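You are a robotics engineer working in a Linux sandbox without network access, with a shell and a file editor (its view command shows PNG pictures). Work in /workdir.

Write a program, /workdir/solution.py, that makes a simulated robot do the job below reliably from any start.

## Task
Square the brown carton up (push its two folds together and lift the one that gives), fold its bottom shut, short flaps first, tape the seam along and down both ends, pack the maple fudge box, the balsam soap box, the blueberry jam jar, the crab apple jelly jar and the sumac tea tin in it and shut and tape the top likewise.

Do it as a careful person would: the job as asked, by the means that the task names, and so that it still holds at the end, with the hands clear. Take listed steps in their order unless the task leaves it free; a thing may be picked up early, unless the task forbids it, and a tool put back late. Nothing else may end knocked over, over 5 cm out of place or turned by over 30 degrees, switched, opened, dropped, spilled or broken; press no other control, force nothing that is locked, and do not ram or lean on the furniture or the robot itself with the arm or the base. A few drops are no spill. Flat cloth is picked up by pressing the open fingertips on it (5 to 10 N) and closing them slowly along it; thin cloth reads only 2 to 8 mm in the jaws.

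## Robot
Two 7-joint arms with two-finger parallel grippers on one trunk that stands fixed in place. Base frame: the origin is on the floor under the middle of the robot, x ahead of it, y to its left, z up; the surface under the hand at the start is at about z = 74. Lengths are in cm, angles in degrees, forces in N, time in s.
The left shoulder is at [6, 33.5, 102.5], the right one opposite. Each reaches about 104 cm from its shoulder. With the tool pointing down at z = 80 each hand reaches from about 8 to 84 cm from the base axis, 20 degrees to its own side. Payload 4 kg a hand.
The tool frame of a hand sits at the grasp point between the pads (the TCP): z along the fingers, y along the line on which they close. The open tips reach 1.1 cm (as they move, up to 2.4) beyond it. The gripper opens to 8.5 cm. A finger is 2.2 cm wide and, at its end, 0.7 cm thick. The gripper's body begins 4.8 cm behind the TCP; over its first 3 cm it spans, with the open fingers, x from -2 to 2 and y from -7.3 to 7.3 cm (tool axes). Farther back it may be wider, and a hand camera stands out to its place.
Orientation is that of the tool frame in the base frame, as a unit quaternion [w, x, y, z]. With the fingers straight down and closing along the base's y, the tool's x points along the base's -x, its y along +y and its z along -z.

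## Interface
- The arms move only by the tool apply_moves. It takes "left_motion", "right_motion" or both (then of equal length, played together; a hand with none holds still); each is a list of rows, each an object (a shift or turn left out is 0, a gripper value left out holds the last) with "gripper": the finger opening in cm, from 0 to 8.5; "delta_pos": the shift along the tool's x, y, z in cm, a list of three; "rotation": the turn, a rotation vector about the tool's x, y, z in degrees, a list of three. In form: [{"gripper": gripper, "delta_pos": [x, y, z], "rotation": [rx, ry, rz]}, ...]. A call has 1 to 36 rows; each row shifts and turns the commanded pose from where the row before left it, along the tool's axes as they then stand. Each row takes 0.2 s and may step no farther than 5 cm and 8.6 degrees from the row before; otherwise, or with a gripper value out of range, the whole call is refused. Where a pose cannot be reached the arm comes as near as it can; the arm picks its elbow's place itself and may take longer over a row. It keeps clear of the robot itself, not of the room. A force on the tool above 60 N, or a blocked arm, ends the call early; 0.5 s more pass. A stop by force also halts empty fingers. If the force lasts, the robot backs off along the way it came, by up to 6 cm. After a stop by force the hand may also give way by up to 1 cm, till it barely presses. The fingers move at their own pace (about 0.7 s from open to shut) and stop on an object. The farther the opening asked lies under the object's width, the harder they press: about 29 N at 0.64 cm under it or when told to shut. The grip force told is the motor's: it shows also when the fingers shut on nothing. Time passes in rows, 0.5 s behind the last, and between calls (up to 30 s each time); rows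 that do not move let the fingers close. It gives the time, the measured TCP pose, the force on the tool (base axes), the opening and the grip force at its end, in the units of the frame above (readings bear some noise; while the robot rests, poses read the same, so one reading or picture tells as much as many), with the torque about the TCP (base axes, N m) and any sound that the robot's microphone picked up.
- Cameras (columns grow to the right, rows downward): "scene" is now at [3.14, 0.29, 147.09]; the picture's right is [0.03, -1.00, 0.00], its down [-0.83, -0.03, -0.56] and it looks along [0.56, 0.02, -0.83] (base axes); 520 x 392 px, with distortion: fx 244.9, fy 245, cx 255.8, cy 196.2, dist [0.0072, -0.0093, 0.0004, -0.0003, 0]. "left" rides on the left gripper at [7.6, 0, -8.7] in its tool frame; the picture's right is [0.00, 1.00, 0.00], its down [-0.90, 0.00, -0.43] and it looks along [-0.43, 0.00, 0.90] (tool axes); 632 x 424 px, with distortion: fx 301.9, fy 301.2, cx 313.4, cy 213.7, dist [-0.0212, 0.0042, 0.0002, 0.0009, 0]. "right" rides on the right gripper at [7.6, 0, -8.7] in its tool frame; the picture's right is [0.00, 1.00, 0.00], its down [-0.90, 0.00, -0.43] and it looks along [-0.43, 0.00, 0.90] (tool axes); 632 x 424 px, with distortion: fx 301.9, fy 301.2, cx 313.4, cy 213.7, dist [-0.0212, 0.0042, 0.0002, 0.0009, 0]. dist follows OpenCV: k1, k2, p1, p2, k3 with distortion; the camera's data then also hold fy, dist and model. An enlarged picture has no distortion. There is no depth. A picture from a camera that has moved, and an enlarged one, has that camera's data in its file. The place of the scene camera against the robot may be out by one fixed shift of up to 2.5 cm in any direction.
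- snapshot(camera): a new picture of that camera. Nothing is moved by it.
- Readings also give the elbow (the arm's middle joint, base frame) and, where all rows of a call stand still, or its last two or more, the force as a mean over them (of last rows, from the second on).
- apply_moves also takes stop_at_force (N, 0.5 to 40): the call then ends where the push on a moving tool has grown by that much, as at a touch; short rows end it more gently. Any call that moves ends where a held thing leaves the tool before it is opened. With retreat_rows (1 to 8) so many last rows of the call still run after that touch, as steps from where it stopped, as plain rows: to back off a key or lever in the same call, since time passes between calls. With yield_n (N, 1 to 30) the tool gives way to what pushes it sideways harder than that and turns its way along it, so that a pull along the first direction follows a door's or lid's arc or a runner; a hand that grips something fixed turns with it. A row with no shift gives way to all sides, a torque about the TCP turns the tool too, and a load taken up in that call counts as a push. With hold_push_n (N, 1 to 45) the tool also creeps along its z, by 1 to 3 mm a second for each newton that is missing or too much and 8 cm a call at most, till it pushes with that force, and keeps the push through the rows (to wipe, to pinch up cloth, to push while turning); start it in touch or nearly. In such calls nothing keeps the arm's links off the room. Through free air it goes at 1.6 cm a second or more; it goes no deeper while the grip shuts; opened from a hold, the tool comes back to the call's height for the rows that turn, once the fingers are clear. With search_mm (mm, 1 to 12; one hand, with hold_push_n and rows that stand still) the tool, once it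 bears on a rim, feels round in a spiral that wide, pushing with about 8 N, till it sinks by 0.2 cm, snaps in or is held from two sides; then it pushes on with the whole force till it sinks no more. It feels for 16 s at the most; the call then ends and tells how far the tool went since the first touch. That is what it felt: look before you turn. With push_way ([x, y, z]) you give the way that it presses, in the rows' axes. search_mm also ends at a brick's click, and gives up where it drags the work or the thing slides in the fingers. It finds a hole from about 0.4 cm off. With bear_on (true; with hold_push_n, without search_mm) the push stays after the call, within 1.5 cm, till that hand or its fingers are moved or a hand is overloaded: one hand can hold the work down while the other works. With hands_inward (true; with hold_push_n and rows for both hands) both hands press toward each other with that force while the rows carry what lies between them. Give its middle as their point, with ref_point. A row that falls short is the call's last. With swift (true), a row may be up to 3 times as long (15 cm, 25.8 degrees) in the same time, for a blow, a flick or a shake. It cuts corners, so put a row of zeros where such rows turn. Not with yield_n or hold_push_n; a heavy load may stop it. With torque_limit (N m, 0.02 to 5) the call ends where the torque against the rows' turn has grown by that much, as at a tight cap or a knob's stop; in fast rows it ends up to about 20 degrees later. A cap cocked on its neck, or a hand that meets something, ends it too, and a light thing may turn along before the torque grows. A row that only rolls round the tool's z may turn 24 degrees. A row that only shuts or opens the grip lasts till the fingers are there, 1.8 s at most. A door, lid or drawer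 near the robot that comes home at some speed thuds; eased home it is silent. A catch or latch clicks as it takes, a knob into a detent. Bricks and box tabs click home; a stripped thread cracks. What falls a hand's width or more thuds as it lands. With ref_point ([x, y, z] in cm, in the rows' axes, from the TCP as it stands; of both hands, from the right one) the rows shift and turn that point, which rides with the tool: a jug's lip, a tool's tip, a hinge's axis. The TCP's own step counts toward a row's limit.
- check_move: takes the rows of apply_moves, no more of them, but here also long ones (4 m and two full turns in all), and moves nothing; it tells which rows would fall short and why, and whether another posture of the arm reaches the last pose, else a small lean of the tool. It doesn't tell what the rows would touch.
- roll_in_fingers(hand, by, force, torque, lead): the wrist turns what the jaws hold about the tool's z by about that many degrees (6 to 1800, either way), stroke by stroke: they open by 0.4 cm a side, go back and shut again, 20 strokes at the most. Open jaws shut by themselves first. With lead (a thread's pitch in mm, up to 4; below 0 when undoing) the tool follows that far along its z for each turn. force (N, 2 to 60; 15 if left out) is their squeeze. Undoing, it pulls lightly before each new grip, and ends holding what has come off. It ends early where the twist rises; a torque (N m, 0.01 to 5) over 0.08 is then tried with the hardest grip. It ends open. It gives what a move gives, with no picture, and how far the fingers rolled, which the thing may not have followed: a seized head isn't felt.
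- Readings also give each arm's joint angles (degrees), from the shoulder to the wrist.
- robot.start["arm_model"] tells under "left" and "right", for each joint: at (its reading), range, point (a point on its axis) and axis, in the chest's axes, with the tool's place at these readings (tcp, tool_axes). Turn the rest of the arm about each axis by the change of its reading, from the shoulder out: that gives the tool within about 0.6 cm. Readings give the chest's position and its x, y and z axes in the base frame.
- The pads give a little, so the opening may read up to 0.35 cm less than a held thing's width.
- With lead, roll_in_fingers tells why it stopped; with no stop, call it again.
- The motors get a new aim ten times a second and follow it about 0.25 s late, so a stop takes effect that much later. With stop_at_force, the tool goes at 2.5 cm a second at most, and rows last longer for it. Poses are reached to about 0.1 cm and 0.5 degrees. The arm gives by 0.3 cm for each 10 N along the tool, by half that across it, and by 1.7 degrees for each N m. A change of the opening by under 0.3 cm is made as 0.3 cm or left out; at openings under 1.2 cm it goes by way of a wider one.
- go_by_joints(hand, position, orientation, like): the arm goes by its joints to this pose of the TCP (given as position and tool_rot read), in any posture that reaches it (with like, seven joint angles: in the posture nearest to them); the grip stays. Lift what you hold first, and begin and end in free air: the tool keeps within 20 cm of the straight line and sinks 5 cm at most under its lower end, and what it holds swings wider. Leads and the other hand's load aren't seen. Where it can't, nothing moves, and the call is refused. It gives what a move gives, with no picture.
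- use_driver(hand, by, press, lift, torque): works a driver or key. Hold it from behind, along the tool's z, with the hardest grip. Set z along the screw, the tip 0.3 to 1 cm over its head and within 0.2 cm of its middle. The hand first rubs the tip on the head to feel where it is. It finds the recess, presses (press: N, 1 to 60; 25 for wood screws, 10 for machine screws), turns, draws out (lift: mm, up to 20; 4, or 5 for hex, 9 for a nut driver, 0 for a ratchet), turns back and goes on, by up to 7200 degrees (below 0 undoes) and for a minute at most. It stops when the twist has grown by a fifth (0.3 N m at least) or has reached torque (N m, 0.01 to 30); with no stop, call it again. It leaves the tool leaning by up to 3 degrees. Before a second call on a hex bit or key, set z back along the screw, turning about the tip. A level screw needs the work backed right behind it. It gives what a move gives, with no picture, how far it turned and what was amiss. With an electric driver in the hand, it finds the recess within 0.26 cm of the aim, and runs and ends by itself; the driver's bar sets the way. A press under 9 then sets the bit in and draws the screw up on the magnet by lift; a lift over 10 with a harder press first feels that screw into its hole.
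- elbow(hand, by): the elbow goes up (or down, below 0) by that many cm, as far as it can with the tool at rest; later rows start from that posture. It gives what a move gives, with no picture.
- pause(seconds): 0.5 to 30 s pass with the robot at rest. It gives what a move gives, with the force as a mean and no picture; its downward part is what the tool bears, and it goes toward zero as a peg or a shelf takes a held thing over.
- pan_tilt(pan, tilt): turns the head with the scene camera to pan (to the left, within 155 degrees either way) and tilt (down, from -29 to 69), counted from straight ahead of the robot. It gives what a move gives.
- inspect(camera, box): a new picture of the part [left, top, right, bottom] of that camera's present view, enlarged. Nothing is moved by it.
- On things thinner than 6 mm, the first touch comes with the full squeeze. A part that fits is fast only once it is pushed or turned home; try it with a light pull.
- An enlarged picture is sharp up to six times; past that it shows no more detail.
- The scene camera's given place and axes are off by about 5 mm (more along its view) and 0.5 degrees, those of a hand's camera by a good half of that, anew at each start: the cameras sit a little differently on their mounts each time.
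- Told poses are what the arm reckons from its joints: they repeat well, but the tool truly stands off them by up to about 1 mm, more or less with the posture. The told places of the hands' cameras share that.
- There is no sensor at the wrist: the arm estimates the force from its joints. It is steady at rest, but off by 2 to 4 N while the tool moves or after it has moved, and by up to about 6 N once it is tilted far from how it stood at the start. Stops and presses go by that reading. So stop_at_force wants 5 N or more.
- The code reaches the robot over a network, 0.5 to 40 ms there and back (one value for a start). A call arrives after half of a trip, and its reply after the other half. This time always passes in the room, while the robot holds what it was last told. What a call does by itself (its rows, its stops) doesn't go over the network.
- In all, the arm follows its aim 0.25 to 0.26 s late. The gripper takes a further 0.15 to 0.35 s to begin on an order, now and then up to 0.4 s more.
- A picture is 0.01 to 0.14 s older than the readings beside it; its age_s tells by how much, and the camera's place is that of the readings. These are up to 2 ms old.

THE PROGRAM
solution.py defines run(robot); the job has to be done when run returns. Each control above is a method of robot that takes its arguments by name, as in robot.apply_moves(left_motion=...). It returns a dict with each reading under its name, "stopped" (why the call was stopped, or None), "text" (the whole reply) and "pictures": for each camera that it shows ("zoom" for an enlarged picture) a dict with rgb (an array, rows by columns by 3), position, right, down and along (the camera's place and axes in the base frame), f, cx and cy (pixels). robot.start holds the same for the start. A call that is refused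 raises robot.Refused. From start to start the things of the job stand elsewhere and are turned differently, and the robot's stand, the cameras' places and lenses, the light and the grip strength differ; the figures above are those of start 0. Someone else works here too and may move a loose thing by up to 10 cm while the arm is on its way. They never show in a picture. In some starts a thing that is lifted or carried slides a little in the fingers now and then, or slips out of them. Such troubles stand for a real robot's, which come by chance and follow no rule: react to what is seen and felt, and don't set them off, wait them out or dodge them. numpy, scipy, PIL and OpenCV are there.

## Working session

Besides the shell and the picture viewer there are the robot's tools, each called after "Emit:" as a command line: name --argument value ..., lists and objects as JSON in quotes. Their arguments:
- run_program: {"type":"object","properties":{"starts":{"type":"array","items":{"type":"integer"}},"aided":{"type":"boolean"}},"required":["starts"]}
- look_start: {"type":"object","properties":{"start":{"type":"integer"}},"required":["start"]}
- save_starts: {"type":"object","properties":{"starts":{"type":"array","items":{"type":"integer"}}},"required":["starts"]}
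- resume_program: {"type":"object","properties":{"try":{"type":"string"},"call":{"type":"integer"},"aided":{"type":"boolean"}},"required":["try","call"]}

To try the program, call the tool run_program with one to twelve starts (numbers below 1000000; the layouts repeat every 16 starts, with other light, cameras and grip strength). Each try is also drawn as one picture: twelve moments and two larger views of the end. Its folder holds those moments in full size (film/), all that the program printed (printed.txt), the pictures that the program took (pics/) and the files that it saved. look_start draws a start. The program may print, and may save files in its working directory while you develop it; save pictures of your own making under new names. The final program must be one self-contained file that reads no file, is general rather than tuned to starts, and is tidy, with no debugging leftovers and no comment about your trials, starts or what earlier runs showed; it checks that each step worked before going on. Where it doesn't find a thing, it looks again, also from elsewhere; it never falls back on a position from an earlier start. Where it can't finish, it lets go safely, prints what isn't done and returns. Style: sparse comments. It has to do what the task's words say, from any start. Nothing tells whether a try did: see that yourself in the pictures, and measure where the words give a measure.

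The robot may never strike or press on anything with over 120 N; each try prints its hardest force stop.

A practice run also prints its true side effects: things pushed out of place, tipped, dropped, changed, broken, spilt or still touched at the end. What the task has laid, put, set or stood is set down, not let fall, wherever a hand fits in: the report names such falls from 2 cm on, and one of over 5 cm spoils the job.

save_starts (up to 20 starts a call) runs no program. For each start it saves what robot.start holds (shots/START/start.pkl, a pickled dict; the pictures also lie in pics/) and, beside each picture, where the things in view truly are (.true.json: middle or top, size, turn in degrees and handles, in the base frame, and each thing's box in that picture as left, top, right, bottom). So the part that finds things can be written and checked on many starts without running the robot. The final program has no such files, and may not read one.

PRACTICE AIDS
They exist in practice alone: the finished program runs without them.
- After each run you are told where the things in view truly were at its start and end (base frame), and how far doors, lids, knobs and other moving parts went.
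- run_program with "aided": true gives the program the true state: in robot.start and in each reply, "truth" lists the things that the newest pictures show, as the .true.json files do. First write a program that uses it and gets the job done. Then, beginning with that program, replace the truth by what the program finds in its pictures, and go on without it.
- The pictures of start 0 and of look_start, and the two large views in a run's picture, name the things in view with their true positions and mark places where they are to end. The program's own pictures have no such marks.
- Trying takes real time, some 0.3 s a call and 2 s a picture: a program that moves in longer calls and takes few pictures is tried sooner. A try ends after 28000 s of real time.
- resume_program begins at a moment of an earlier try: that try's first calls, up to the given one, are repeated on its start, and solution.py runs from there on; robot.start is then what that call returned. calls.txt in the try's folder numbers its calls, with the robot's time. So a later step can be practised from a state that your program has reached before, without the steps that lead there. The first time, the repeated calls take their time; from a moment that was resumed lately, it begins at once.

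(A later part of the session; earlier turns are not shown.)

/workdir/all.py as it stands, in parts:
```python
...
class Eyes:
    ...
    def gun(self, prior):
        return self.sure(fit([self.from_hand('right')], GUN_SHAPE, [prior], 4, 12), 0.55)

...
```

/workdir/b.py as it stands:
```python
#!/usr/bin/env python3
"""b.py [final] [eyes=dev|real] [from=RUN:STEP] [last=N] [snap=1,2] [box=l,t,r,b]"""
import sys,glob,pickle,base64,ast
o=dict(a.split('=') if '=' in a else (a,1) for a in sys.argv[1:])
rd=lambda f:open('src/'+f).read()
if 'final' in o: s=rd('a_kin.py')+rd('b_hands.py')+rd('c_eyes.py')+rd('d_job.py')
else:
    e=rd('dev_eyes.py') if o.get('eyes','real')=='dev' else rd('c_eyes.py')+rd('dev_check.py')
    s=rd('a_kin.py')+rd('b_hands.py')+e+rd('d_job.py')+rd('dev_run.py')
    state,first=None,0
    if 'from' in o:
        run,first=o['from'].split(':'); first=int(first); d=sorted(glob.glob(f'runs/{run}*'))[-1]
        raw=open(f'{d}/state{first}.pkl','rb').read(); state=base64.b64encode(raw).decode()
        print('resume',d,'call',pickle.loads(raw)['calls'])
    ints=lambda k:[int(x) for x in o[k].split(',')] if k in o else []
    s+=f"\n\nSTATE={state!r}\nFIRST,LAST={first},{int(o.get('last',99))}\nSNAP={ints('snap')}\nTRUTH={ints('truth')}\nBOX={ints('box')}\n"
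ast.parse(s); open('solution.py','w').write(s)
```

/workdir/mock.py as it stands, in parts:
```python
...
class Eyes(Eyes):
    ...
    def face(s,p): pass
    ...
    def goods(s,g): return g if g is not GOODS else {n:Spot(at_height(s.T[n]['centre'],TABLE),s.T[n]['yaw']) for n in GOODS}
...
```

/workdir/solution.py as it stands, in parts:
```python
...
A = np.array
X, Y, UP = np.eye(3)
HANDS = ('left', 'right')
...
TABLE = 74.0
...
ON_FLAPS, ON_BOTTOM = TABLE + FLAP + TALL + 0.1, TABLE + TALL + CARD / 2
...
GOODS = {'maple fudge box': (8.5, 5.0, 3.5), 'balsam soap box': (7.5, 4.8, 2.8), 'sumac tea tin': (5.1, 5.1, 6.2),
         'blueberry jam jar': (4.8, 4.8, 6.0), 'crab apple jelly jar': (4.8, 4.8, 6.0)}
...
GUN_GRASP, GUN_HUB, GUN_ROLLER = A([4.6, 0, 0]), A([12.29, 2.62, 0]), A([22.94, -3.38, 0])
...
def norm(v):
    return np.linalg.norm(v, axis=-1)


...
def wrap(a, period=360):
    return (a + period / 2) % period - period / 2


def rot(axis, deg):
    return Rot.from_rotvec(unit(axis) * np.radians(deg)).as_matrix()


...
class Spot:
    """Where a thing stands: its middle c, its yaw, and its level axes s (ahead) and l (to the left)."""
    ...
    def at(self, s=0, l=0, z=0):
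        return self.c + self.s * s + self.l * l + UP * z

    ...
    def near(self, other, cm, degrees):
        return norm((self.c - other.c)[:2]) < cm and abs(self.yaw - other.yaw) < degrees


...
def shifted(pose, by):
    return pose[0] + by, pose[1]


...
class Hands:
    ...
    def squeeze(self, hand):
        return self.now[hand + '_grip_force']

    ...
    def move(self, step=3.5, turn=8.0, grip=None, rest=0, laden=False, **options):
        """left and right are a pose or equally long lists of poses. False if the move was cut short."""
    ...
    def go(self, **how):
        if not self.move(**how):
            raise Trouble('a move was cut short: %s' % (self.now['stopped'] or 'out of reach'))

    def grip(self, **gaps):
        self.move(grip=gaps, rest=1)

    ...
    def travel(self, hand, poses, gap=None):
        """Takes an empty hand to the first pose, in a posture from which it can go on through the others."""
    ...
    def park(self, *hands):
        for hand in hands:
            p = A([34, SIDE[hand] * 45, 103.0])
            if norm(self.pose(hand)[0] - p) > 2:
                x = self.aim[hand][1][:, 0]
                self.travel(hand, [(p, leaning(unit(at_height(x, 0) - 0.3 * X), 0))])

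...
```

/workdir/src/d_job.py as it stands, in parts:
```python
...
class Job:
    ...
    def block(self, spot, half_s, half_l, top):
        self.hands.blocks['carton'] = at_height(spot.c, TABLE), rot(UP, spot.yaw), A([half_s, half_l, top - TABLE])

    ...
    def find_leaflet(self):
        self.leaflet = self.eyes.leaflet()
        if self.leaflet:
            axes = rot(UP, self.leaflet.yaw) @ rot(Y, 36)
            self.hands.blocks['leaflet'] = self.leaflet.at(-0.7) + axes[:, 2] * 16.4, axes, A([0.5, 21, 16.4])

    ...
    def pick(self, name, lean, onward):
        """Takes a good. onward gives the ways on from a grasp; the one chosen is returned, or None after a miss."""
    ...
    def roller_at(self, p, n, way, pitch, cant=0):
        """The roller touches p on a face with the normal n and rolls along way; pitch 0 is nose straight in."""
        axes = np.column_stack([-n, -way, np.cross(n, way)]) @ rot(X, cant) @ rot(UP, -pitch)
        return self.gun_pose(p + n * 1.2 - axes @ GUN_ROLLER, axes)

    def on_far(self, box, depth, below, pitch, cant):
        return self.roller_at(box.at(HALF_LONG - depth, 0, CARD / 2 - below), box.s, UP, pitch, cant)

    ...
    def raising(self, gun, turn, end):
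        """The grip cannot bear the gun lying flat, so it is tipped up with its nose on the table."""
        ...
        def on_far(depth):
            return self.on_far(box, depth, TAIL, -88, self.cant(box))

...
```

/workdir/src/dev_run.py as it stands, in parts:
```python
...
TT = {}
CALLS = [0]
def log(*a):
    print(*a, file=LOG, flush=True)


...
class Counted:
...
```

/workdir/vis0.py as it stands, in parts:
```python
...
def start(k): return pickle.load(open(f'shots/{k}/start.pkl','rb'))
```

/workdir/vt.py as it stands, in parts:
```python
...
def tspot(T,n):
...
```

View /workdir/v/m.png

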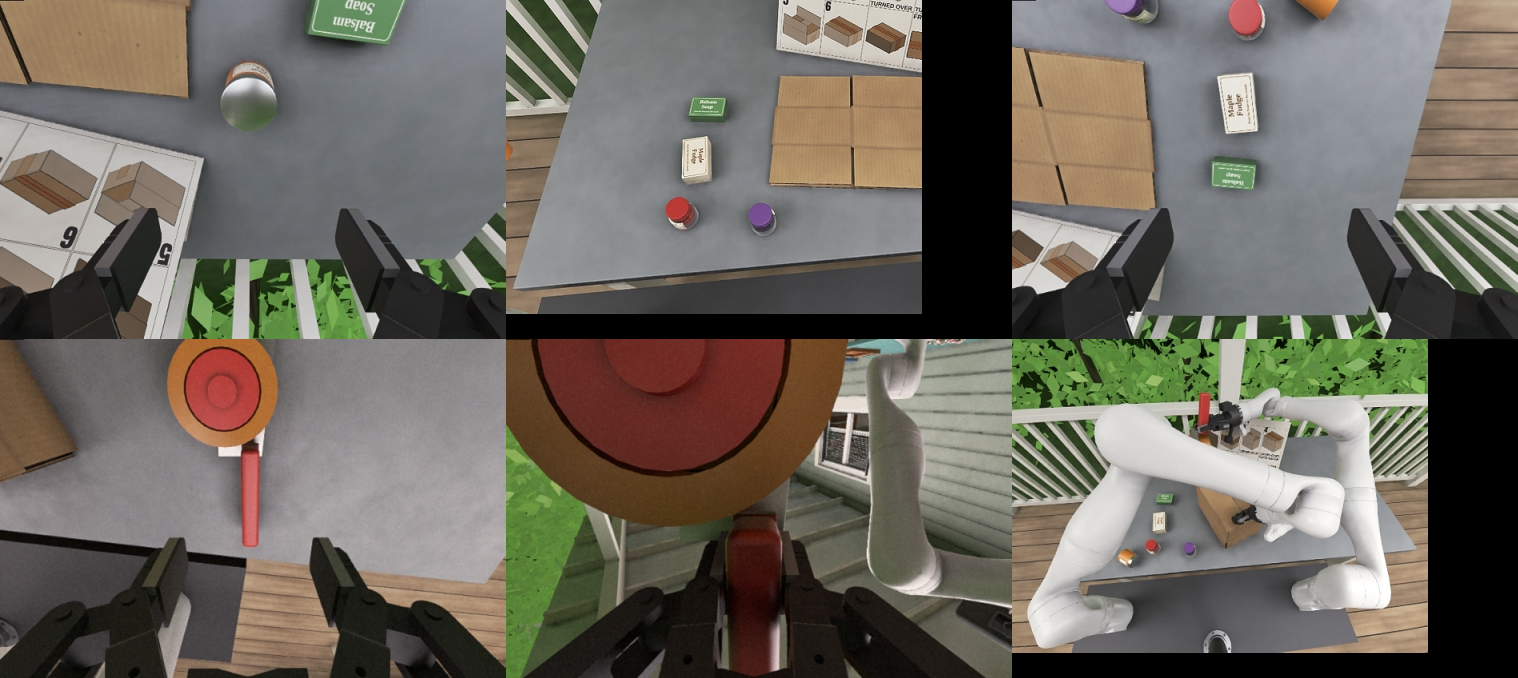

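```bash
cd /workdir && cat > src/dev_slip.py <<'EOF'


def run(robot):
    robot = Counted(robot)
    job = Job(robot); hands, eyes = job.hands, job.eyes
    for t in robot.start['truth']: TT[t['name']] = dict(t, call=0)
    first = {n: A(t['centre']) for n, t in TT.items() if n in GOODS or n in ('brown carton', 'red tape gun', 'carton leaflet')}
    hands.park(*HANDS); eyes.face(-5); job.find_leaflet()
    job.flat = tspot('brown carton'); job.block(job.flat, 13.5, 20.5, TABLE + 1.3)
    def good(name, goods):
        robot.snapshot(camera='left'); s = tspot(name)
        if not s.near(goods[name], 0.5, 999): log('NUDGE', name, (s.c - goods[name].c).round(1), round(s.yaw - goods[name].yaw))
        return Spot(s.c, goods[name].yaw + wrap(s.yaw - goods[name].yaw, 180))
    eyes.good = good
    def rel(name, h):
        t = TT[name]; p, R = hands.pose(h)
        return (A(t['centre']) - p) @ R, t['tilt'], t['call'] == CALLS[0]
    def goods_round():
      for name in GOODS:
        job.goods = {n: tspot(n) for n in GOODS}
        if TT[name]['tilt'] > 20 or TT[name]['centre'][2] < 70: continue
        try: way = job.pick(name, 12, lambda pose: [[shifted(pose, UP * 9), pose]])
        except Trouble as t: log('SLIP', name, t); continue
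        if not way: log('SLIP', name, 'miss'); continue
        pose = way[-1]; r0 = rel(name, 'left')[0]; out = []; t0 = hands.now['time_s']
        for by in ([0, 0, 4], [0, 0, 9], [0, -6, 9], [0, 6, 9], [0, -6, 9], [0, 0, 9]):
            ok = hands.move(left=shifted(pose, A(by)), laden=True, rest=2)
            r, tilt, fresh = rel(name, 'left')
            if norm(r - r0) > 0.15 or not ok: out.append('t%.1f %s/%d%s' % (hands.now['time_s'] - t0, (r - r0).round(1).tolist(), tilt, '' if ok else ' OUT')); r0 = r
            if not ok: break
        if ok: hands.move(left=shifted(pose, -UP * 0.3), step=1, stop_at_force=7, laden=True)
        log('SLIP', name[:5], 'grip %.0f' % hands.squeeze('left'), *out, 'down %.1f' % (hands.pose('left')[0][2] - pose[0][2]))
        hands.grip(left=7); hands.go(left=shifted(pose, UP * 12)); robot.snapshot(camera='scene')
    def gun_round():
        name = 'red tape gun'; robot.snapshot(camera='right'); gun = tspot(name)
        if TT[name]['tilt'] > 20: return
        grasp = gun.at(GUN_GRASP[0]); tip = job.raising(gun, -45 - gun.yaw, A([min(grasp[0], 48), np.clip(grasp[1], -60, -50), 0]))
        box = Spot([46, -11, ON_FLAPS], 17); top = box.at(z=0.2)
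        b = job.roller_at(top - box.l * 17, UP, -box.s, 0); b = b[0], rot(UP, -25) @ b[1]
        legs = [shifted(tip[-1], UP * 5), b, job.on_far(box, -1.4, -2, -88, 0), job.roller_at(top, UP, -box.s, -45), job.roller_at(top - box.s * 14, -box.s, -UP, 42), b, shifted(tip[-1], UP * 5)]
        hands.travel('right', [shifted(tip[0], UP * 20)] + tip + legs, gap=6.5)
        robot.snapshot(camera='right')
        if not tspot(name).near(gun, 0.5, 3): log('NUDGE gun', (tspot(name).c - gun.c).round(1), round(tspot(name).yaw - gun.yaw)); return gun_round()
        hands.go(right=tip[0], step=2); hands.grip(right=0); robot.snapshot(camera='right')
        r0 = rel(name, 'right')[0]; out = []; t0 = hands.now['time_s']
        for k, leg in enumerate([tip[1:]] + legs + [tip[::-1]]):
            ok = hands.move(right=leg, step=2.5, laden=True)
            if k in (0, 1, 3, 5, 7): robot.snapshot(camera='right')
            r, tilt, fresh = rel(name, 'right')
            if norm(r - r0) > 0.15 or not ok: out.append('k%d t%.1f %s%s' % (k, hands.now['time_s'] - t0, (r - r0).round(1).tolist(), '' if ok else ' OUT')); r0 = r
            if not ok: break
        log('SLIP gun', 'grip %.0f' % hands.squeeze('right'), *out)
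        hands.grip(right=6); hands.go(right=shifted(hands.aim['right'], UP * 10)); hands.park('right'); robot.snapshot(camera='scene')
        log('SLIP gun ends', TT[name]['centre'], TT[name]['yaw'], TT[name]['tilt'])
    for f in (goods_round, lambda: hands.park('left'), gun_round, gun_round, goods_round):
        try: f()
        except Trouble as t: log('SLIP trouble', t)
    log('NUDGE all', {n[:5]: (A(TT[n]['centre']) - c).round(1).tolist() for n, c in first.items() if norm(A(TT[n]['centre']) - c) > 0.6})
EOF
./b.py eyes=real && cat src/dev_slip.py >> solution.py && python3 -c "import ast;ast.parse(open('solution.py').read())"
```

```text
(no output)
```

Emit:
run_program --starts '[41,48,49,50,51,52,53,54]' --aided true

```text
start 41: the program ran to its end; ended at 358 s after 212 calls; force stops 0; side effects: none; picture: runs/048_start41/film.png
truly, at the start (base frame, cm): brown carton middle [45.2, -6.0, 74.2], turned -97.0 degrees; maple fudge box middle [39.0, 21.6, 75.7], turned -175.0 degrees; brown carton inside top [40.7, -5.4, 82.8], turned -97.0 degrees; balsam soap box middle [46.8, 12.6, 75.4], turned -97.0 degrees; blueberry jam jar middle [25.6, 8.4, 77.0], turned 78.0 degrees; crab apple jelly jar middle [28.0, 23.1, 77.0], turned -141.0 degrees; sumac tea tin middle [58.6, 10.9, 77.1], turned -121.0 degrees; carton leaflet middle [71.6, -18.0, 87.3], turned -106.0 degrees; brown carton back top flap middle [52.5, -23.9, 75.2], turned to 0.0 degrees (shut 90.0, open 0.0); brown carton front top flap middle [54.5, -7.1, 74.2], turned to 0.0 degrees (shut 90.0, open 0.0); brown carton left top flap middle [54.5, -3.5, 74.9], turned to 0.0 degrees (shut 90.0, open 0.0); brown carton back wall middle [43.2, -22.8, 75.2],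 turned to 178.0 degrees (shut 90.0, open 0.0); brown carton left wall middle [45.6, -2.5, 74.9], turned to 2.0 degrees (shut 90.0, open 0.0); brown carton back bottom flap middle [33.9, -21.7, 75.2], turned to 0.0 degrees (shut 90.0, open 0.0); brown carton front bottom flap middle [35.8, -4.9, 74.2], turned to 0.0 degrees (shut 90.0, open 0.0); brown carton left bottom flap middle [36.6, -1.4, 74.9], turned to 0.0 degrees (shut 90.0, open 0.0)
truly, at the end (base frame, cm): maple fudge box middle [39.0, 21.7, 75.7], turned -175.0 degrees; brown carton inside top [40.7, -5.4, 82.8], turned -97.0 degrees; balsam soap box middle [46.9, 12.6, 75.4], turned -97.0 degrees; blueberry jam jar middle [25.5, 8.4, 77.0], turned 79.0 degrees; crab apple jelly jar middle [28.0, 23.2, 77.0], turned -140.0 degrees; sumac tea tin middle [63.6, 7.9, 77.1], turned -116.0 degrees; red tape gun middle [38.4, -41.9, 76.9], turned 8.0 degrees; brown carton left bottom flap middle [36.6, -1.4, 74.9], turned to 0.0 degrees (shut 90.0, open 0.0); brown carton front bottom flap middle [35.8, -4.9, 74.2], turned to 0.0 degrees (shut 90.0, open 0.0); brown carton left wall middle [45.6, -2.5, 74.9], turned to 2.0 degrees (shut 90.0, open 0.0); brown carton right bottom flap middle [33.8, -25.3, 74.5], turned to -0.0 degrees (shut 90.0, open 0.0); brown carton back bottom flap middle [33.9, -21.7, 75.2], turned to 0.0 degrees (shut 90.0, open 0.0); brown carton back wall middle [43.2, -22.8, 75.2], turned to 178.0 degrees (shut 90.0, open 0.0); brown carton back top flap middle [52.5, -23.9, 75.2], turned to 0.0 degrees (shut 90.0, open 0.0); brown carton left top flap middle [54.5, -3.5, 74.9], turned to 0.0 degrees (shut 90.0, open 0.0); brown carton front top flap middle [54.5, -7.1, 74.2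], turned to 0.0 degrees (shut 90.0, open 0.0)
truly, parts that move: brown carton back top flap turns from 90 (shut) to 0 (open) degrees: 0 at the start, 0 to 0 on the way, 0 at the end; brown carton front top flap turns from 90 (shut) to 0 (open) degrees: 0 at the start, 0 to 0 on the way, 0 at the end; brown carton left top flap turns from 90 (shut) to 0 (open) degrees: 0 at the start, 0 to 0 on the way, 0 at the end; brown carton back wall turns from 90 (shut) to 0 (open) degrees: 178 at the start, 178 to 178 on the way, 178 at the end; brown carton left wall turns from 90 (shut) to 0 (open) degrees: 2 at the start, 2 to 2 on the way, 2 at the end; brown carton back bottom flap turns from 90 (shut) to 0 (open) degrees: 0 at the start, 0 to 0 on the way, 0 at the end; brown carton front bottom flap turns from 90 (shut) to 0 (open) degrees: 0 at the start, 0 to 0 on the way, 0 at the end; brown carton left bottom flap turns from 90 (shut) to 0 (open) degrees: 0 at the start, 0 to 0 on the way, 0 at the end

start 48: the program ran to its end; ended at 351 s after 210 calls; force stops 0; side effects: none; picture: runs/048_start48/film.png
truly, at the start (base frame, cm): brown carton middle [59.2, -20.5, 74.2], turned -68.0 degrees; maple fudge box middle [45.0, 24.1, 75.7], turned 29.0 degrees; brown carton inside top [55.1, -22.1, 82.8], turned -68.0 degrees; balsam soap box middle [66.3, 4.1, 75.4], turned 119.0 degrees; blueberry jam jar middle [51.6, 7.7, 77.0], turned -66.0 degrees; crab apple jelly jar middle [38.9, 12.8, 77.0], turned 104.0 degrees; sumac tea tin middle [40.7, 0.3, 77.1], turned -105.0 degrees; brown carton front bottom flap middle [50.5, -24.0, 74.2], turned to 0.0 degrees (shut 90.0, open 0.0); brown carton back bottom flap middle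 [56.9, -39.7, 75.2], turned to 0.0 degrees (shut 90.0, open 0.0); brown carton left bottom flap middle [49.6, -20.6, 74.9], turned to 0.0 degrees (shut 90.0, open 0.0); brown carton back wall middle [65.6, -36.2, 75.2], turned to 178.0 degrees (shut 90.0, open 0.0); brown carton left wall middle [57.9, -17.2, 74.9], turned to 2.0 degrees (shut 90.0, open 0.0); brown carton front top flap middle [67.9, -17.0, 74.2], turned to 0.0 degrees (shut 90.0, open 0.0); brown carton left top flap middle [66.3, -13.9, 74.9], turned to 0.0 degrees (shut 90.0, open 0.0); brown carton back top flap middle [74.3, -32.7, 75.2], turned to 0.0 degrees (shut 90.0, open 0.0); red tape gun middle [61.6, -58.7, 76.9], turned 22.0 degrees
truly, at the end (base frame, cm): brown carton middle [59.2, -20.5, 74.2], turned -68.0 degrees; maple fudge box middle [45.0, 24.0, 75.7], turned 29.0 degrees; brown carton inside top [55.1, -22.1, 82.8], turned -68.0 degrees; balsam soap box middle [60.8, -0.7, 75.4], turned 118.0 degrees; blueberry jam jar middle [51.7, 7.8, 77.0], turned -66.0 degrees; crab apple jelly jar middle [38.9, 12.8, 77.0], turned 104.0 degrees; sumac tea tin middle [40.7, 0.2, 77.1], turned -106.0 degrees; brown carton back bottom flap middle [56.9, -39.7, 75.2], turned to 0.0 degrees (shut 90.0, open 0.0); brown carton left bottom flap middle [49.6, -20.6, 74.9], turned to 0.0 degrees (shut 90.0, open 0.0); brown carton left wall middle [57.9, -17.2, 74.9], turned to 2.0 degrees (shut 90.0, open 0.0); brown carton front bottom flap middle [50.5, -24.0, 74.2], turned to 0.0 degrees (shut 90.0, open 0.0); brown carton left top flap middle [66.3, -13.9, 74.9], turned to 0.0 degrees (shut 90.0, open 0.0); red tape gun middle [61.8, -58.5, 76.9], turned 22.0 degrees; brown carton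 back wall middle [65.6, -36.2, 75.2], turned to 178.0 degrees (shut 90.0, open 0.0)
truly, parts that move: brown carton front bottom flap turns from 90 (shut) to 0 (open) degrees: 0 at the start, 0 to 0 on the way, 0 at the end; brown carton back bottom flap turns from 90 (shut) to 0 (open) degrees: 0 at the start, 0 to 0 on the way, 0 at the end; brown carton left bottom flap turns from 90 (shut) to 0 (open) degrees: 0 at the start, 0 to 0 on the way, 0 at the end; brown carton back wall turns from 90 (shut) to 0 (open) degrees: 178 at the start, 178 to 178 on the way, 178 at the end; brown carton left wall turns from 90 (shut) to 0 (open) degrees: 2 at the start, 2 to 2 on the way, 2 at the end; brown carton front top flap turns from 90 (shut) to 0 (open) degrees: 0 at the start, 0 to 0 on the way, 0 at the end; brown carton left top flap turns from 90 (shut) to 0 (open) degrees: 0 at the start, 0 to 0 on the way, 0 at the end; brown carton back top flap turns from 90 (shut) to 0 (open) degrees: 0 at the start, 0 to 0 on the way, 0 at the end

start 49: the program ran to its end; ended at 412 s after 222 calls; force stops 0; side effects: none; picture: runs/048_start49/film.png
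truly, at the start (base frame, cm): brown carton middle [37.0, -24.5, 74.2], turned -90.0 degrees; maple fudge box middle [46.1, -1.5, 75.7], turned 0.0 degrees; brown carton inside top [32.5, -24.5, 82.8], turned -90.0 degrees; balsam soap box middle [27.5, 14.9, 75.4], turned 148.0 degrees; blueberry jam jar middle [20.6, -5.4, 77.0], turned -84.0 degrees; crab apple jelly jar middle [31.6, -7.5, 77.0], turned 72.0 degrees; sumac tea tin middle [53.8, -10.6, 77.1], turned -91.0 degrees; brown carton back top flap middle [46.4, -41.5, 75.2], turned to 0.0 degrees (shut 90.0, open 0.0); brown carton back wall middle [37.0, -41.5, 75.2], turned to 178.0 degrees (shut 90.0, open 0.0); brown carton left wall middle [37.0, -21.0, 74.9], turned to 2.0 degrees (shut 90.0, open 0.0); brown carton left top flap middle [46.0, -21.0, 74.9], turned to 0.0 degrees (shut 90.0, open 0.0); brown carton left bottom flap middle [28.0, -21.0, 74.9], turned to 0.0 degrees (shut 90.0, open 0.0); brown carton front top flap middle [46.4, -24.5, 74.2], turned to 0.0 degrees (shut 90.0, open 0.0); brown carton back bottom flap middle [27.6, -41.5, 75.2], turned to 0.0 degrees (shut 90.0, open 0.0); brown carton front bottom flap middle [27.6, -24.5, 74.2], turned to 0.0 degrees (shut 90.0, open 0.0); carton leaflet middle [77.9, -33.0, 87.3], turned -90.0 degrees
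truly, at the end (base frame, cm): brown carton middle [37.0, -24.5, 74.2], turned -90.0 degrees; maple fudge box middle [46.1, -1.7, 75.7], turned -1.0 degrees; brown carton inside top [32.5, -24.5, 82.8], turned -90.0 degrees; balsam soap box middle [27.4, 14.9, 75.4], turned 148.0 degrees; blueberry jam jar middle [20.5, -5.5, 77.0], turned -84.0 degrees; crab apple jelly jar middle [31.7, -7.6, 77.0], turned 71.0 degrees; sumac tea tin middle [53.8, -10.7, 77.1], turned -89.0 degrees; brown carton left bottom flap middle [28.0, -21.0, 74.9], turned to 0.0 degrees (shut 90.0, open 0.0); brown carton left wall middle [37.0, -21.0, 74.9], turned to 2.0 degrees (shut 90.0, open 0.0); brown carton front bottom flap middle [27.6, -24.5, 74.2], turned to 0.0 degrees (shut 90.0, open 0.0); brown carton left top flap middle [46.0, -21.0, 74.9], turned to 0.0 degrees (shut 90.0, open 0.0); brown carton front top flap middle [46.4, -24.5, 74.2], turned to 0.0 degrees (shut 90.0, open 0.0); brown carton back wall middle [37.0, -41.5, 75.2], turned to 178.0 degrees (shut 90.0, open 0.0); brown carton back bottom flap middle [27.6, -41.5, 75.2], turned to 0.0 degrees (shut 90.0, open 0.0); brown carton back top flap middle [46.4, -41.5, 75.2], turned to 0.0 degrees (shut 90.0, open 0.0); red tape gun middle [39.1, -67.9, 76.9], turned 5.0 degrees
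truly, parts that move: brown carton back top flap turns from 90 (shut) to 0 (open) degrees: 0 at the start, 0 to 0 on the way, 0 at the end; brown carton back wall turns from 90 (shut) to 0 (open) degrees: 178 at the start, 178 to 178 on the way, 178 at the end; brown carton left wall turns from 90 (shut) to 0 (open) degrees: 2 at the start, 2 to 2 on the way, 2 at the end; brown carton left top flap turns from 90 (shut) to 0 (open) degrees: 0 at the start, 0 to 0 on the way, 0 at the end; brown carton left bottom flap turns from 90 (shut) to 0 (open) degrees: 0 at the start, 0 to 0 on the way, 0 at the end; brown carton front top flap turns from 90 (shut) to 0 (open) degrees: 0 at the start, 0 to 0 on the way, 0 at the end; brown carton back bottom flap turns from 90 (shut) to 0 (open) degrees: 0 at the start, 0 to 0 on the way, 0 at the end; brown carton front bottom flap turns from 90 (shut) to 0 (open) degrees: 0 at the start, 0 to 0 on the way, 0 at the end

start 50: the program ran to its end; ended at 334 s after 209 calls; force stops 0; side effects: none; picture: runs/048_start50/film.png
truly, at the start (base frame, cm): brown carton middle [52.0, -4.5, 74.2], turned -90.0 degrees; maple fudge box middle [53.7, 31.5, 75.7], turned -145.0 degrees; brown carton inside top [47.5, -4.5, 82.8], turned -90.0 degrees; balsam soap box middle [61.5, 12.7, 75.4], turned 171.0 degrees; blueberry jam jar middle [43.8, 32.8, 77.0], turned -3.0 degrees; crab apple jelly jar middle [42.2, 18.6, 77.0], turned 61.0 degrees; sumac tea tin middle [72.5, 20.4, 77.1], turned 93.0 degrees; brown carton back wall middle [52.0, -21.5, 75.2], turned to 178.0 degrees (shut 90.0, open 0.0); brown carton back bottom flap middle [42.6, -21.5, 75.2], turned to 0.0 degrees (shut 90.0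, open 0.0); brown carton back top flap middle [61.4, -21.5, 75.2], turned to 0.0 degrees (shut 90.0, open 0.0); brown carton left wall middle [52.0, -1.0, 74.9], turned to 2.0 degrees (shut 90.0, open 0.0); brown carton front bottom flap middle [42.6, -4.5, 74.2], turned to 0.0 degrees (shut 90.0, open 0.0); brown carton front top flap middle [61.4, -4.5, 74.2], turned to 0.0 degrees (shut 90.0, open 0.0); brown carton left bottom flap middle [43.0, -1.0, 74.9], turned to 0.0 degrees (shut 90.0, open 0.0); brown carton left top flap middle [61.0, -1.0, 74.9], turned to 0.0 degrees (shut 90.0, open 0.0); red tape gun middle [53.8, -47.8, 76.9], turned 5.0 degrees
truly, at the end (base frame, cm): brown carton middle [52.0, -4.5, 74.2], turned -90.0 degrees; maple fudge box middle [53.8, 31.5, 75.7], turned -145.0 degrees; brown carton inside top [47.5, -4.5, 82.8], turned -90.0 degrees; balsam soap box middle [61.6, 12.9, 75.4], turned 171.0 degrees; blueberry jam jar middle [44.0, 32.9, 77.0], turned -2.0 degrees; crab apple jelly jar middle [49.1, 19.8, 77.0], turned 61.0 degrees; sumac tea tin middle [72.6, 20.6, 77.1], turned 92.0 degrees; brown carton left bottom flap middle [43.0, -1.0, 74.9], turned to 0.0 degrees (shut 90.0, open 0.0); brown carton left wall middle [52.0, -1.0, 74.9], turned to 2.0 degrees (shut 90.0, open 0.0); brown carton front bottom flap middle [42.6, -4.5, 74.2], turned to 0.0 degrees (shut 90.0, open 0.0); brown carton left top flap middle [61.0, -1.0, 74.9], turned to 0.0 degrees (shut 90.0, open 0.0); brown carton front top flap middle [61.4, -4.5, 74.2], turned to 0.0 degrees (shut 90.0, open 0.0); red tape gun middle [55.2, -47.5, 76.9], turned 5.0 degrees; brown carton right bottom flap middle [43.0, -25.0, 74.5], turned to -0.0 degrees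 (shut 90.0, open 0.0); brown carton back bottom flap middle [42.6, -21.5, 75.2], turned to 0.0 degrees (shut 90.0, open 0.0); brown carton back wall middle [52.0, -21.5, 75.2], turned to 178.0 degrees (shut 90.0, open 0.0)
truly, parts that move: brown carton back wall turns from 90 (shut) to 0 (open) degrees: 178 at the start, 178 to 178 on the way, 178 at the end; brown carton back bottom flap turns from 90 (shut) to 0 (open) degrees: 0 at the start, 0 to 0 on the way, 0 at the end; brown carton back top flap turns from 90 (shut) to 0 (open) degrees: 0 at the start, 0 to 0 on the way, 0 at the end; brown carton left wall turns from 90 (shut) to 0 (open) degrees: 2 at the start, 2 to 2 on the way, 2 at the end; brown carton front bottom flap turns from 90 (shut) to 0 (open) degrees: 0 at the start, 0 to 0 on the way, 0 at the end; brown carton front top flap turns from 90 (shut) to 0 (open) degrees: 0 at the start, 0 to 0 on the way, 0 at the end; brown carton left bottom flap turns from 90 (shut) to 0 (open) degrees: 0 at the start, 0 to 0 on the way, 0 at the end; brown carton left top flap turns from 90 (shut) to 0 (open) degrees: 0 at the start, 0 to 0 on the way, 0 at the end

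start 51: the program ran to its end; ended at 361 s after 216 calls; force stops 0; side effects: none; picture: runs/048_start51/film.png
truly, at the start (base frame, cm): brown carton middle [42.2, -8.8, 74.2], turned -82.0 degrees; maple fudge box middle [35.2, 29.4, 75.7], turned -59.0 degrees; brown carton inside top [37.8, -9.4, 82.8], turned -82.0 degrees; balsam soap box middle [60.0, 11.5, 75.4], turned -168.0 degrees; blueberry jam jar middle [24.1, 19.0, 77.0], turned -79.0 degrees; crab apple jelly jar middle [47.2, 18.0, 77.0], turned 51.0 degrees; sumac tea tin middle [34.3, 16.7, 77.1], turned -160.0 degrees; brown carton front top flap middle [51.5, -7.5, 74.2], turned to 0.0 degrees (shut 90.0, open 0.0); brown carton left top flap middle [50.7, -4.1, 74.9], turned to 0.0 degrees (shut 90.0, open 0.0); brown carton back top flap middle [53.8, -24.3, 75.2], turned to 0.0 degrees (shut 90.0, open 0.0); brown carton left wall middle [41.8, -5.3, 74.9], turned to 2.0 degrees (shut 90.0, open 0.0); brown carton back wall middle [44.5, -25.6, 75.2], turned to 178.0 degrees (shut 90.0, open 0.0); carton leaflet middle [80.1, -13.7, 87.3], turned -94.0 degrees; brown carton left bottom flap middle [32.9, -6.5, 74.9], turned to 0.0 degrees (shut 90.0, open 0.0); brown carton front bottom flap middle [32.9, -10.0, 74.2], turned to 0.0 degrees (shut 90.0, open 0.0); brown carton back bottom flap middle [35.2, -26.8, 75.2], turned to 0.0 degrees (shut 90.0, open 0.0)
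truly, at the end (base frame, cm): maple fudge box middle [35.3, 29.6, 75.7], turned -59.0 degrees; brown carton inside top [37.8, -9.4, 82.8], turned -82.0 degrees; balsam soap box middle [60.2, 11.6, 75.4], turned -168.0 degrees; blueberry jam jar middle [24.2, 19.0, 77.0], turned -80.0 degrees; crab apple jelly jar middle [47.3, 18.1, 77.0], turned 51.0 degrees; sumac tea tin middle [34.5, 16.8, 77.1], turned -158.0 degrees; brown carton left top flap middle [50.7, -4.1, 74.9], turned to 0.0 degrees (shut 90.0, open 0.0); brown carton left wall middle [41.8, -5.3, 74.9], turned to 2.0 degrees (shut 90.0, open 0.0); brown carton front top flap middle [51.5, -7.5, 74.2], turned to 0.0 degrees (shut 90.0, open 0.0); brown carton left bottom flap middle [32.9, -6.5, 74.9], turned to 0.0 degrees (shut 90.0, open 0.0); brown carton right bottom flap middle [36.1, -30.3, 74.5], turned to -0.0 degrees (shut 90.0, open 0.0); red tape gun middle [49.8, -50.5, 76.9], turned -7.0 degrees; brown carton back bottom flap middle [35.2, -26.8, 75.2], turned to 0.0 degrees (shut 90.0, open 0.0); brown carton right wall middle [45.0, -29.1, 74.5], turned to 2.0 degrees (shut 90.0, open 0.0); brown carton front bottom flap middle [32.9, -10.0, 74.2], turned to 0.0 degrees (shut 90.0, open 0.0); brown carton back wall middle [44.5, -25.6, 75.2], turned to 178.0 degrees (shut 90.0, open 0.0)
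truly, parts that move: brown carton front top flap turns from 90 (shut) to 0 (open) degrees: 0 at the start, 0 to 0 on the way, 0 at the end; brown carton left top flap turns from 90 (shut) to 0 (open) degrees: 0 at the start, 0 to 0 on the way, 0 at the end; brown carton back top flap turns from 90 (shut) to 0 (open) degrees: 0 at the start, 0 to 0 on the way, 0 at the end; brown carton left wall turns from 90 (shut) to 0 (open) degrees: 2 at the start, 2 to 2 on the way, 2 at the end; brown carton back wall turns from 90 (shut) to 0 (open) degrees: 178 at the start, 178 to 178 on the way, 178 at the end; brown carton left bottom flap turns from 90 (shut) to 0 (open) degrees: 0 at the start, 0 to 0 on the way, 0 at the end; brown carton front bottom flap turns from 90 (shut) to 0 (open) degrees: 0 at the start, 0 to 0 on the way, 0 at the end; brown carton back bottom flap turns from 90 (shut) to 0 (open) degrees: 0 at the start, 0 to 0 on the way, 0 at the end

start 52: the program ran to its end; ended at 337 s after 208 calls; force stops 0; side effects: none; picture: runs/048_start52/film.png
truly, at the start (base frame, cm): brown carton middle [38.1, -19.8, 74.2], turned -96.0 degrees; maple fudge box middle [46.0, 13.7, 75.7], turned -22.0 degrees; brown carton inside top [33.7, -19.3, 82.8], turned -96.0 degrees; balsam soap box middle [57.5, 1.7, 75.4], turned -158.0 degrees; blueberry jam jar middle [35.3, 0.0, 77.0], turned 162.0 degrees; crab apple jelly jar middle [34.8, 19.5, 77.0], turned -158.0 degrees; sumac tea tin middle [43.9, -0.2, 77.1], turned -43.0 degrees; brown carton front top flap middle [47.5, -20.7, 74.2], turned to 0.0 degrees (shut 90.0, open 0.0); brown carton left top flap middle [47.4, -17.2, 74.9], turned to 0.0 degrees (shut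 90.0, open 0.0); brown carton back top flap middle [45.8, -37.6, 75.2], turned to 0.0 degrees (shut 90.0, open 0.0); brown carton left wall middle [38.5, -16.3, 74.9], turned to 2.0 degrees (shut 90.0, open 0.0); brown carton back wall middle [36.5, -36.7, 75.2], turned to 178.0 degrees (shut 90.0, open 0.0); brown carton front bottom flap middle [28.8, -18.9, 74.2], turned to 0.0 degrees (shut 90.0, open 0.0); brown carton left bottom flap middle [29.5, -15.4, 74.9], turned to 0.0 degrees (shut 90.0, open 0.0); brown carton back bottom flap middle [27.1, -35.8, 75.2], turned to 0.0 degrees (shut 90.0, open 0.0); carton leaflet middle [83.3, -23.7, 87.3], turned -98.0 degrees
truly, at the end (base frame, cm): maple fudge box middle [46.2, 13.7, 75.7], turned -22.0 degrees; brown carton inside top [33.7, -19.3, 82.8], turned -96.0 degrees; balsam soap box middle [57.6, 1.6, 75.4], turned -158.0 degrees; blueberry jam jar middle [35.3, 0.2, 77.0], turned 163.0 degrees; crab apple jelly jar middle [34.7, 19.7, 77.0], turned -159.0 degrees; sumac tea tin middle [48.4, -2.7, 77.1], turned -44.0 degrees; brown carton back wall middle [36.5, -36.7, 75.2], turned to 178.0 degrees (shut 90.0, open 0.0); brown carton back bottom flap middle [27.1, -35.8, 75.2], turned to 0.0 degrees (shut 90.0, open 0.0); brown carton back top flap middle [45.8, -37.6, 75.2], turned to 0.0 degrees (shut 90.0, open 0.0); red tape gun middle [47.9, -59.9, 76.9], turned 13.0 degrees; brown carton left bottom flap middle [29.5, -15.4, 74.9], turned to 0.0 degrees (shut 90.0, open 0.0); brown carton left wall middle [38.5, -16.3, 74.9], turned to 2.0 degrees (shut 90.0, open 0.0); brown carton front bottom flap middle [28.8, -18.9, 74.2], turned to 0.0 degrees (shut 90.0, open 0.0); brown carton front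 top flap middle [47.5, -20.7, 74.2], turned to 0.0 degrees (shut 90.0, open 0.0); brown carton left top flap middle [47.4, -17.2, 74.9], turned to 0.0 degrees (shut 90.0, open 0.0)
truly, parts that move: brown carton front top flap turns from 90 (shut) to 0 (open) degrees: 0 at the start, 0 to 0 on the way, 0 at the end; brown carton left top flap turns from 90 (shut) to 0 (open) degrees: 0 at the start, 0 to 0 on the way, 0 at the end; brown carton back top flap turns from 90 (shut) to 0 (open) degrees: 0 at the start, 0 to 0 on the way, 0 at the end; brown carton left wall turns from 90 (shut) to 0 (open) degrees: 2 at the start, 2 to 2 on the way, 2 at the end; brown carton back wall turns from 90 (shut) to 0 (open) degrees: 178 at the start, 178 to 178 on the way, 178 at the end; brown carton front bottom flap turns from 90 (shut) to 0 (open) degrees: 0 at the start, 0 to 0 on the way, 0 at the end; brown carton left bottom flap turns from 90 (shut) to 0 (open) degrees: 0 at the start, 0 to 0 on the way, 0 at the end; brown carton back bottom flap turns from 90 (shut) to 0 (open) degrees: 0 at the start, 0 to 0 on the way, 0 at the end

start 53: the program ran to its end; ended at 344 s after 210 calls; force stops 0; side effects: none; picture: runs/048_start53/film.png
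truly, at the start (base frame, cm): brown carton middle [41.7, -10.0, 74.2], turned -83.0 degrees; maple fudge box middle [57.3, 29.1, 75.7], turned 145.0 degrees; brown carton inside top [37.3, -10.5, 82.8], turned -83.0 degrees; balsam soap box middle [64.9, -1.4, 75.4], turned -159.0 degrees; blueberry jam jar middle [41.0, 12.5, 77.0], turned 54.0 degrees; crab apple jelly jar middle [36.1, 25.8, 77.0], turned -113.0 degrees; sumac tea tin middle [57.5, 17.0, 77.1], turned -21.0 degrees; brown carton left wall middle [41.3, -6.5, 74.9], turned to 2.0 degrees (shut 90.0, open 0.0); brown carton back wall middle [43.7, -26.9, 75.2], turned to 178.0 degrees (shut 90.0, open 0.0); brown carton front top flap middle [51.1, -8.9, 74.2], turned to 0.0 degrees (shut 90.0, open 0.0); brown carton left top flap middle [50.3, -5.5, 74.9], turned to 0.0 degrees (shut 90.0, open 0.0); brown carton back top flap middle [53.0, -25.8, 75.2], turned to 0.0 degrees (shut 90.0, open 0.0); brown carton left bottom flap middle [32.4, -7.5, 74.9], turned to 0.0 degrees (shut 90.0, open 0.0); brown carton front bottom flap middle [32.4, -11.1, 74.2], turned to 0.0 degrees (shut 90.0, open 0.0); brown carton back bottom flap middle [34.4, -27.9, 75.2], turned to 0.0 degrees (shut 90.0, open 0.0)
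truly, at the end (base frame, cm): maple fudge box middle [57.3, 29.2, 75.7], turned 145.0 degrees; brown carton inside top [37.3, -10.5, 82.8], turned -83.0 degrees; balsam soap box middle [68.9, 7.4, 75.4], turned -156.0 degrees; blueberry jam jar middle [41.0, 12.6, 77.0], turned 54.0 degrees; crab apple jelly jar middle [36.1, 25.8, 77.0], turned -113.0 degrees; sumac tea tin middle [57.5, 17.2, 77.1], turned -21.0 degrees; brown carton right bottom flap middle [35.2, -31.4, 74.5], turned to -0.0 degrees (shut 90.0, open 0.0); brown carton back bottom flap middle [34.4, -27.9, 75.2], turned to 0.0 degrees (shut 90.0, open 0.0); brown carton right wall middle [44.1, -30.4, 74.5], turned to 2.0 degrees (shut 90.0, open 0.0); brown carton back wall middle [43.7, -26.9, 75.2], turned to 178.0 degrees (shut 90.0, open 0.0); brown carton left wall middle [41.3, -6.5, 74.9], turned to 2.0 degrees (shut 90.0, open 0.0); brown carton left bottom flap middle [32.4, -7.5, 74.9], turned to 0.0 degrees (shut 90.0, open 0.0); red tape gun middle [58.0, -48.1, 76.9], turned -11.0 degrees; brown carton left top flap middle [50.3, -5.5, 74.9], turned to 0.0 degrees (shut 90.0, open 0.0); brown carton back top flap middle [53.0, -25.8, 75.2], turned to 0.0 degrees (shut 90.0, open 0.0); brown carton front bottom flap middle [32.4, -11.1, 74.2], turned to 0.0 degrees (shut 90.0, open 0.0)
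truly, parts that move: brown carton left wall turns from 90 (shut) to 0 (open) degrees: 2 at the start, 2 to 2 on the way, 2 at the end; brown carton back wall turns from 90 (shut) to 0 (open) degrees: 178 at the start, 178 to 178 on the way, 178 at the end; brown carton front top flap turns from 90 (shut) to 0 (open) degrees: 0 at the start, 0 to 0 on the way, 0 at the end; brown carton left top flap turns from 90 (shut) to 0 (open) degrees: 0 at the start, 0 to 0 on the way, 0 at the end; brown carton back top flap turns from 90 (shut) to 0 (open) degrees: 0 at the start, 0 to 0 on the way, 0 at the end; brown carton left bottom flap turns from 90 (shut) to 0 (open) degrees: 0 at the start, 0 to 0 on the way, 0 at the end; brown carton front bottom flap turns from 90 (shut) to 0 (open) degrees: 0 at the start, 0 to 0 on the way, 0 at the end; brown carton back bottom flap turns from 90 (shut) to 0 (open) degrees: 0 at the start, 0 to 0 on the way, 0 at the end

start 54: the program ran to its end; ended at 343 s after 216 calls; force stops 0; side effects: none; picture: runs/048_start54/film.png
truly, at the start (base frame, cm): brown carton middle [52.0, -3.5, 74.2], turned -109.0 degrees; maple fudge box middle [45.2, 27.0, 75.7], turned 107.0 degrees; brown carton inside top [47.8, -2.1, 82.8], turned -109.0 degrees; balsam soap box middle [57.8, 15.6, 75.4], turned 133.0 degrees; blueberry jam jar middle [47.3, 15.2, 77.0], turned 153.0 degrees; crab apple jelly jar middle [37.6, 32.0, 77.0], turned -179.0 degrees; sumac tea tin middle [58.0, 25.9, 77.1], turned 27.0 degrees; brown carton left wall middle [53.2, -0.2, 74.9], turned to 2.0 degrees (shut 90.0, open 0.0); brown carton front top flap middle [60.9, -6.5, 74.2], turned to 0.0 degrees (shut 90.0,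 open 0.0); brown carton left top flap middle [61.7, -3.0, 74.9], turned to 0.0 degrees (shut 90.0, open 0.0); brown carton back wall middle [46.6, -19.6, 75.2], turned to 178.0 degrees (shut 90.0, open 0.0); brown carton back top flap middle [55.5, -22.6, 75.2], turned to 0.0 degrees (shut 90.0, open 0.0); brown carton front bottom flap middle [43.1, -0.5, 74.2], turned to 0.0 degrees (shut 90.0, open 0.0); brown carton left bottom flap middle [44.6, 2.7, 74.9], turned to 0.0 degrees (shut 90.0, open 0.0); brown carton back bottom flap middle [37.7, -16.6, 75.2], turned to 0.0 degrees (shut 90.0, open 0.0); carton leaflet middle [81.8, -14.8, 87.3], turned -81.0 degrees
truly, at the end (base frame, cm): maple fudge box middle [45.0, 27.0, 75.7], turned 107.0 degrees; brown carton inside top [47.8, -2.1, 82.8], turned -109.0 degrees; balsam soap box middle [57.7, 15.5, 75.4], turned 133.0 degrees; blueberry jam jar middle [47.3, 15.3, 77.0], turned 153.0 degrees; crab apple jelly jar middle [37.5, 32.0, 77.0], turned -178.0 degrees; sumac tea tin middle [58.0, 26.1, 77.1], turned 27.0 degrees; red tape gun middle [49.3, -51.1, 76.9], turned 5.0 degrees; brown carton left bottom flap middle [44.6, 2.7, 74.9], turned to 0.0 degrees (shut 90.0, open 0.0); brown carton front bottom flap middle [43.1, -0.5, 74.2], turned to 0.0 degrees (shut 90.0, open 0.0); brown carton right wall middle [45.5, -23.0, 74.5], turned to 2.0 degrees (shut 90.0, open 0.0); brown carton right bottom flap middle [37.0, -20.1, 74.5], turned to -0.0 degrees (shut 90.0, open 0.0); brown carton left wall middle [53.2, -0.2, 74.9], turned to 2.0 degrees (shut 90.0, open 0.0); brown carton back wall middle [46.6, -19.6, 75.2], turned to 178.0 degrees (shut 90.0, open 0.0); brown carton back bottom flap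 middle [37.7, -16.6, 75.2], turned to 0.0 degrees (shut 90.0, open 0.0); brown carton back top flap middle [55.5, -22.6, 75.2], turned to 0.0 degrees (shut 90.0, open 0.0)
truly, parts that move: brown carton left wall turns from 90 (shut) to 0 (open) degrees: 2 at the start, 2 to 2 on the way, 2 at the end; brown carton front top flap turns from 90 (shut) to 0 (open) degrees: 0 at the start, 0 to 0 on the way, 0 at the end; brown carton left top flap turns from 90 (shut) to 0 (open) degrees: 0 at the start, 0 to 0 on the way, 0 at the end; brown carton back wall turns from 90 (shut) to 0 (open) degrees: 178 at the start, 178 to 178 on the way, 178 at the end; brown carton back top flap turns from 90 (shut) to 0 (open) degrees: 0 at the start, 0 to 0 on the way, 0 at the end; brown carton front bottom flap turns from 90 (shut) to 0 (open) degrees: 0 at the start, 0 to 0 on the way, 0 at the end; brown carton left bottom flap turns from 90 (shut) to 0 (open) degrees: 0 at the start, 0 to 0 on the way, 0 at the end; brown carton back bottom flap turns from 90 (shut) to 0 (open) degrees: 0 at the start, 0 to 0 on the way, 0 at the end
```

```bash
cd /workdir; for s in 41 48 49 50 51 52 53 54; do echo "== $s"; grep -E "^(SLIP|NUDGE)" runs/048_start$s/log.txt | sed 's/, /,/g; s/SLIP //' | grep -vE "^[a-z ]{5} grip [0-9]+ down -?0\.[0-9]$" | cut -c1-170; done
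```

```text
== 41
balsa grip 20 t5.6 [0.1,0.0,0.3]/3 down 0.5
sumac tea tin miss
gun grip 21 k0 t3.7 [0.1,-0.1,0.3] k8 t27.2 [-0.0,0.1,-0.2]
gun ends [38.3,-42.0,76.9] 8.0 0
gun grip 21 k0 t3.7 [0.2,-0.0,0.3] k8 t29.4 [-0.1,0.0,-0.2]
gun ends [38.4,-41.9,76.9] 8.0 0
maple grip 11 t7.3 [0.2,-0.1,0.6]/3 down 0.6
balsa grip 20 t5.7 [0.2,0.0,0.5]/3 down 0.7
NUDGE all {'sumac': [5.0,-3.0,0.0]}
== 48
gun grip 36 k4 t14.4 [0.4,0.0,0.3] k8 t27.9 [-0.2,-0.1,-0.3]
gun ends [61.8,-58.5,76.9] 22.0 0
gun grip 36
gun ends [61.8,-58.5,76.9] 22.0 0
balsam soap box miss
NUDGE all {'balsa': [-5.5,-4.8,0.0]}
== 49
gun grip 43 k3 t12.3 [-0.0,-0.2,-0.1] k8 t30.2 [0.0,0.2,-0.0]
gun ends [39.0,-67.8,76.9] 5.0 0
gun grip 43
gun ends [39.1,-67.9,76.9] 5.0 0
NUDGE all {}
== 50
gun grip 24 k0 t3.8 [0.1,-0.0,0.3] k8 t26.2 [-0.1,-0.1,-0.3]
gun ends [53.9,-47.7,76.9] 5.0 0
gun grip 24 k0 t3.7 [0.1,-0.1,0.2] k4 t13.4 [0.2,0.1,0.2] k6 t18.7 [0.6,-0.0,0.2] k7 t21.8 [0.2,-0.1,0.1] k8 t26.0 [-0.1,-0.0,-0.8]
gun ends [55.2,-47.5,76.9] 5.0 0
crab apple jelly jar miss
NUDGE all {'crab ': [6.9,1.2,0.0],'red t': [1.4,0.3,0.0]}
== 51
maple grip 14 t7.5 [0.1,0.1,0.0]/0 down 0.1
gun grip 32 k2 t8.1 [-0.0,0.1,0.1] k8 t29.4 [0.1,-0.1,-0.1]
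gun ends [49.6,-50.7,76.9] -7.0 0
gun grip 32
gun ends [49.8,-50.5,76.9] -7.0 0
NUDGE all {}
== 52
sumac tea tin miss
gun grip 44
gun ends [47.9,-59.9,76.9] 13.0 0
gun grip 44 k7 t23.9 [-0.1,-0.1,-0.1]
gun ends [47.9,-59.9,76.9] 13.0 0
NUDGE all {'sumac': [4.5,-2.5,0.0]}
== 53
balsam soap box miss
gun grip 26 k0 t3.7 [0.1,-0.0,0.2]
gun ends [57.9,-48.1,76.9] -11.0 0
gun grip 26 k2 t8.0 [0.1,0.0,0.1]
gun ends [58.0,-48.1,76.9] -11.0 0
NUDGE all {'balsa': [4.0,8.8,0.0]}
== 54
gun grip 38 k4 t14.5 [-0.2,0.0,0.0] k8 t28.3 [0.1,-0.1,-0.0]
gun ends [49.3,-51.2,76.9] 5.0 0
gun grip 38
gun ends [49.3,-51.1,76.9] 5.0 0
NUDGE all {}
```

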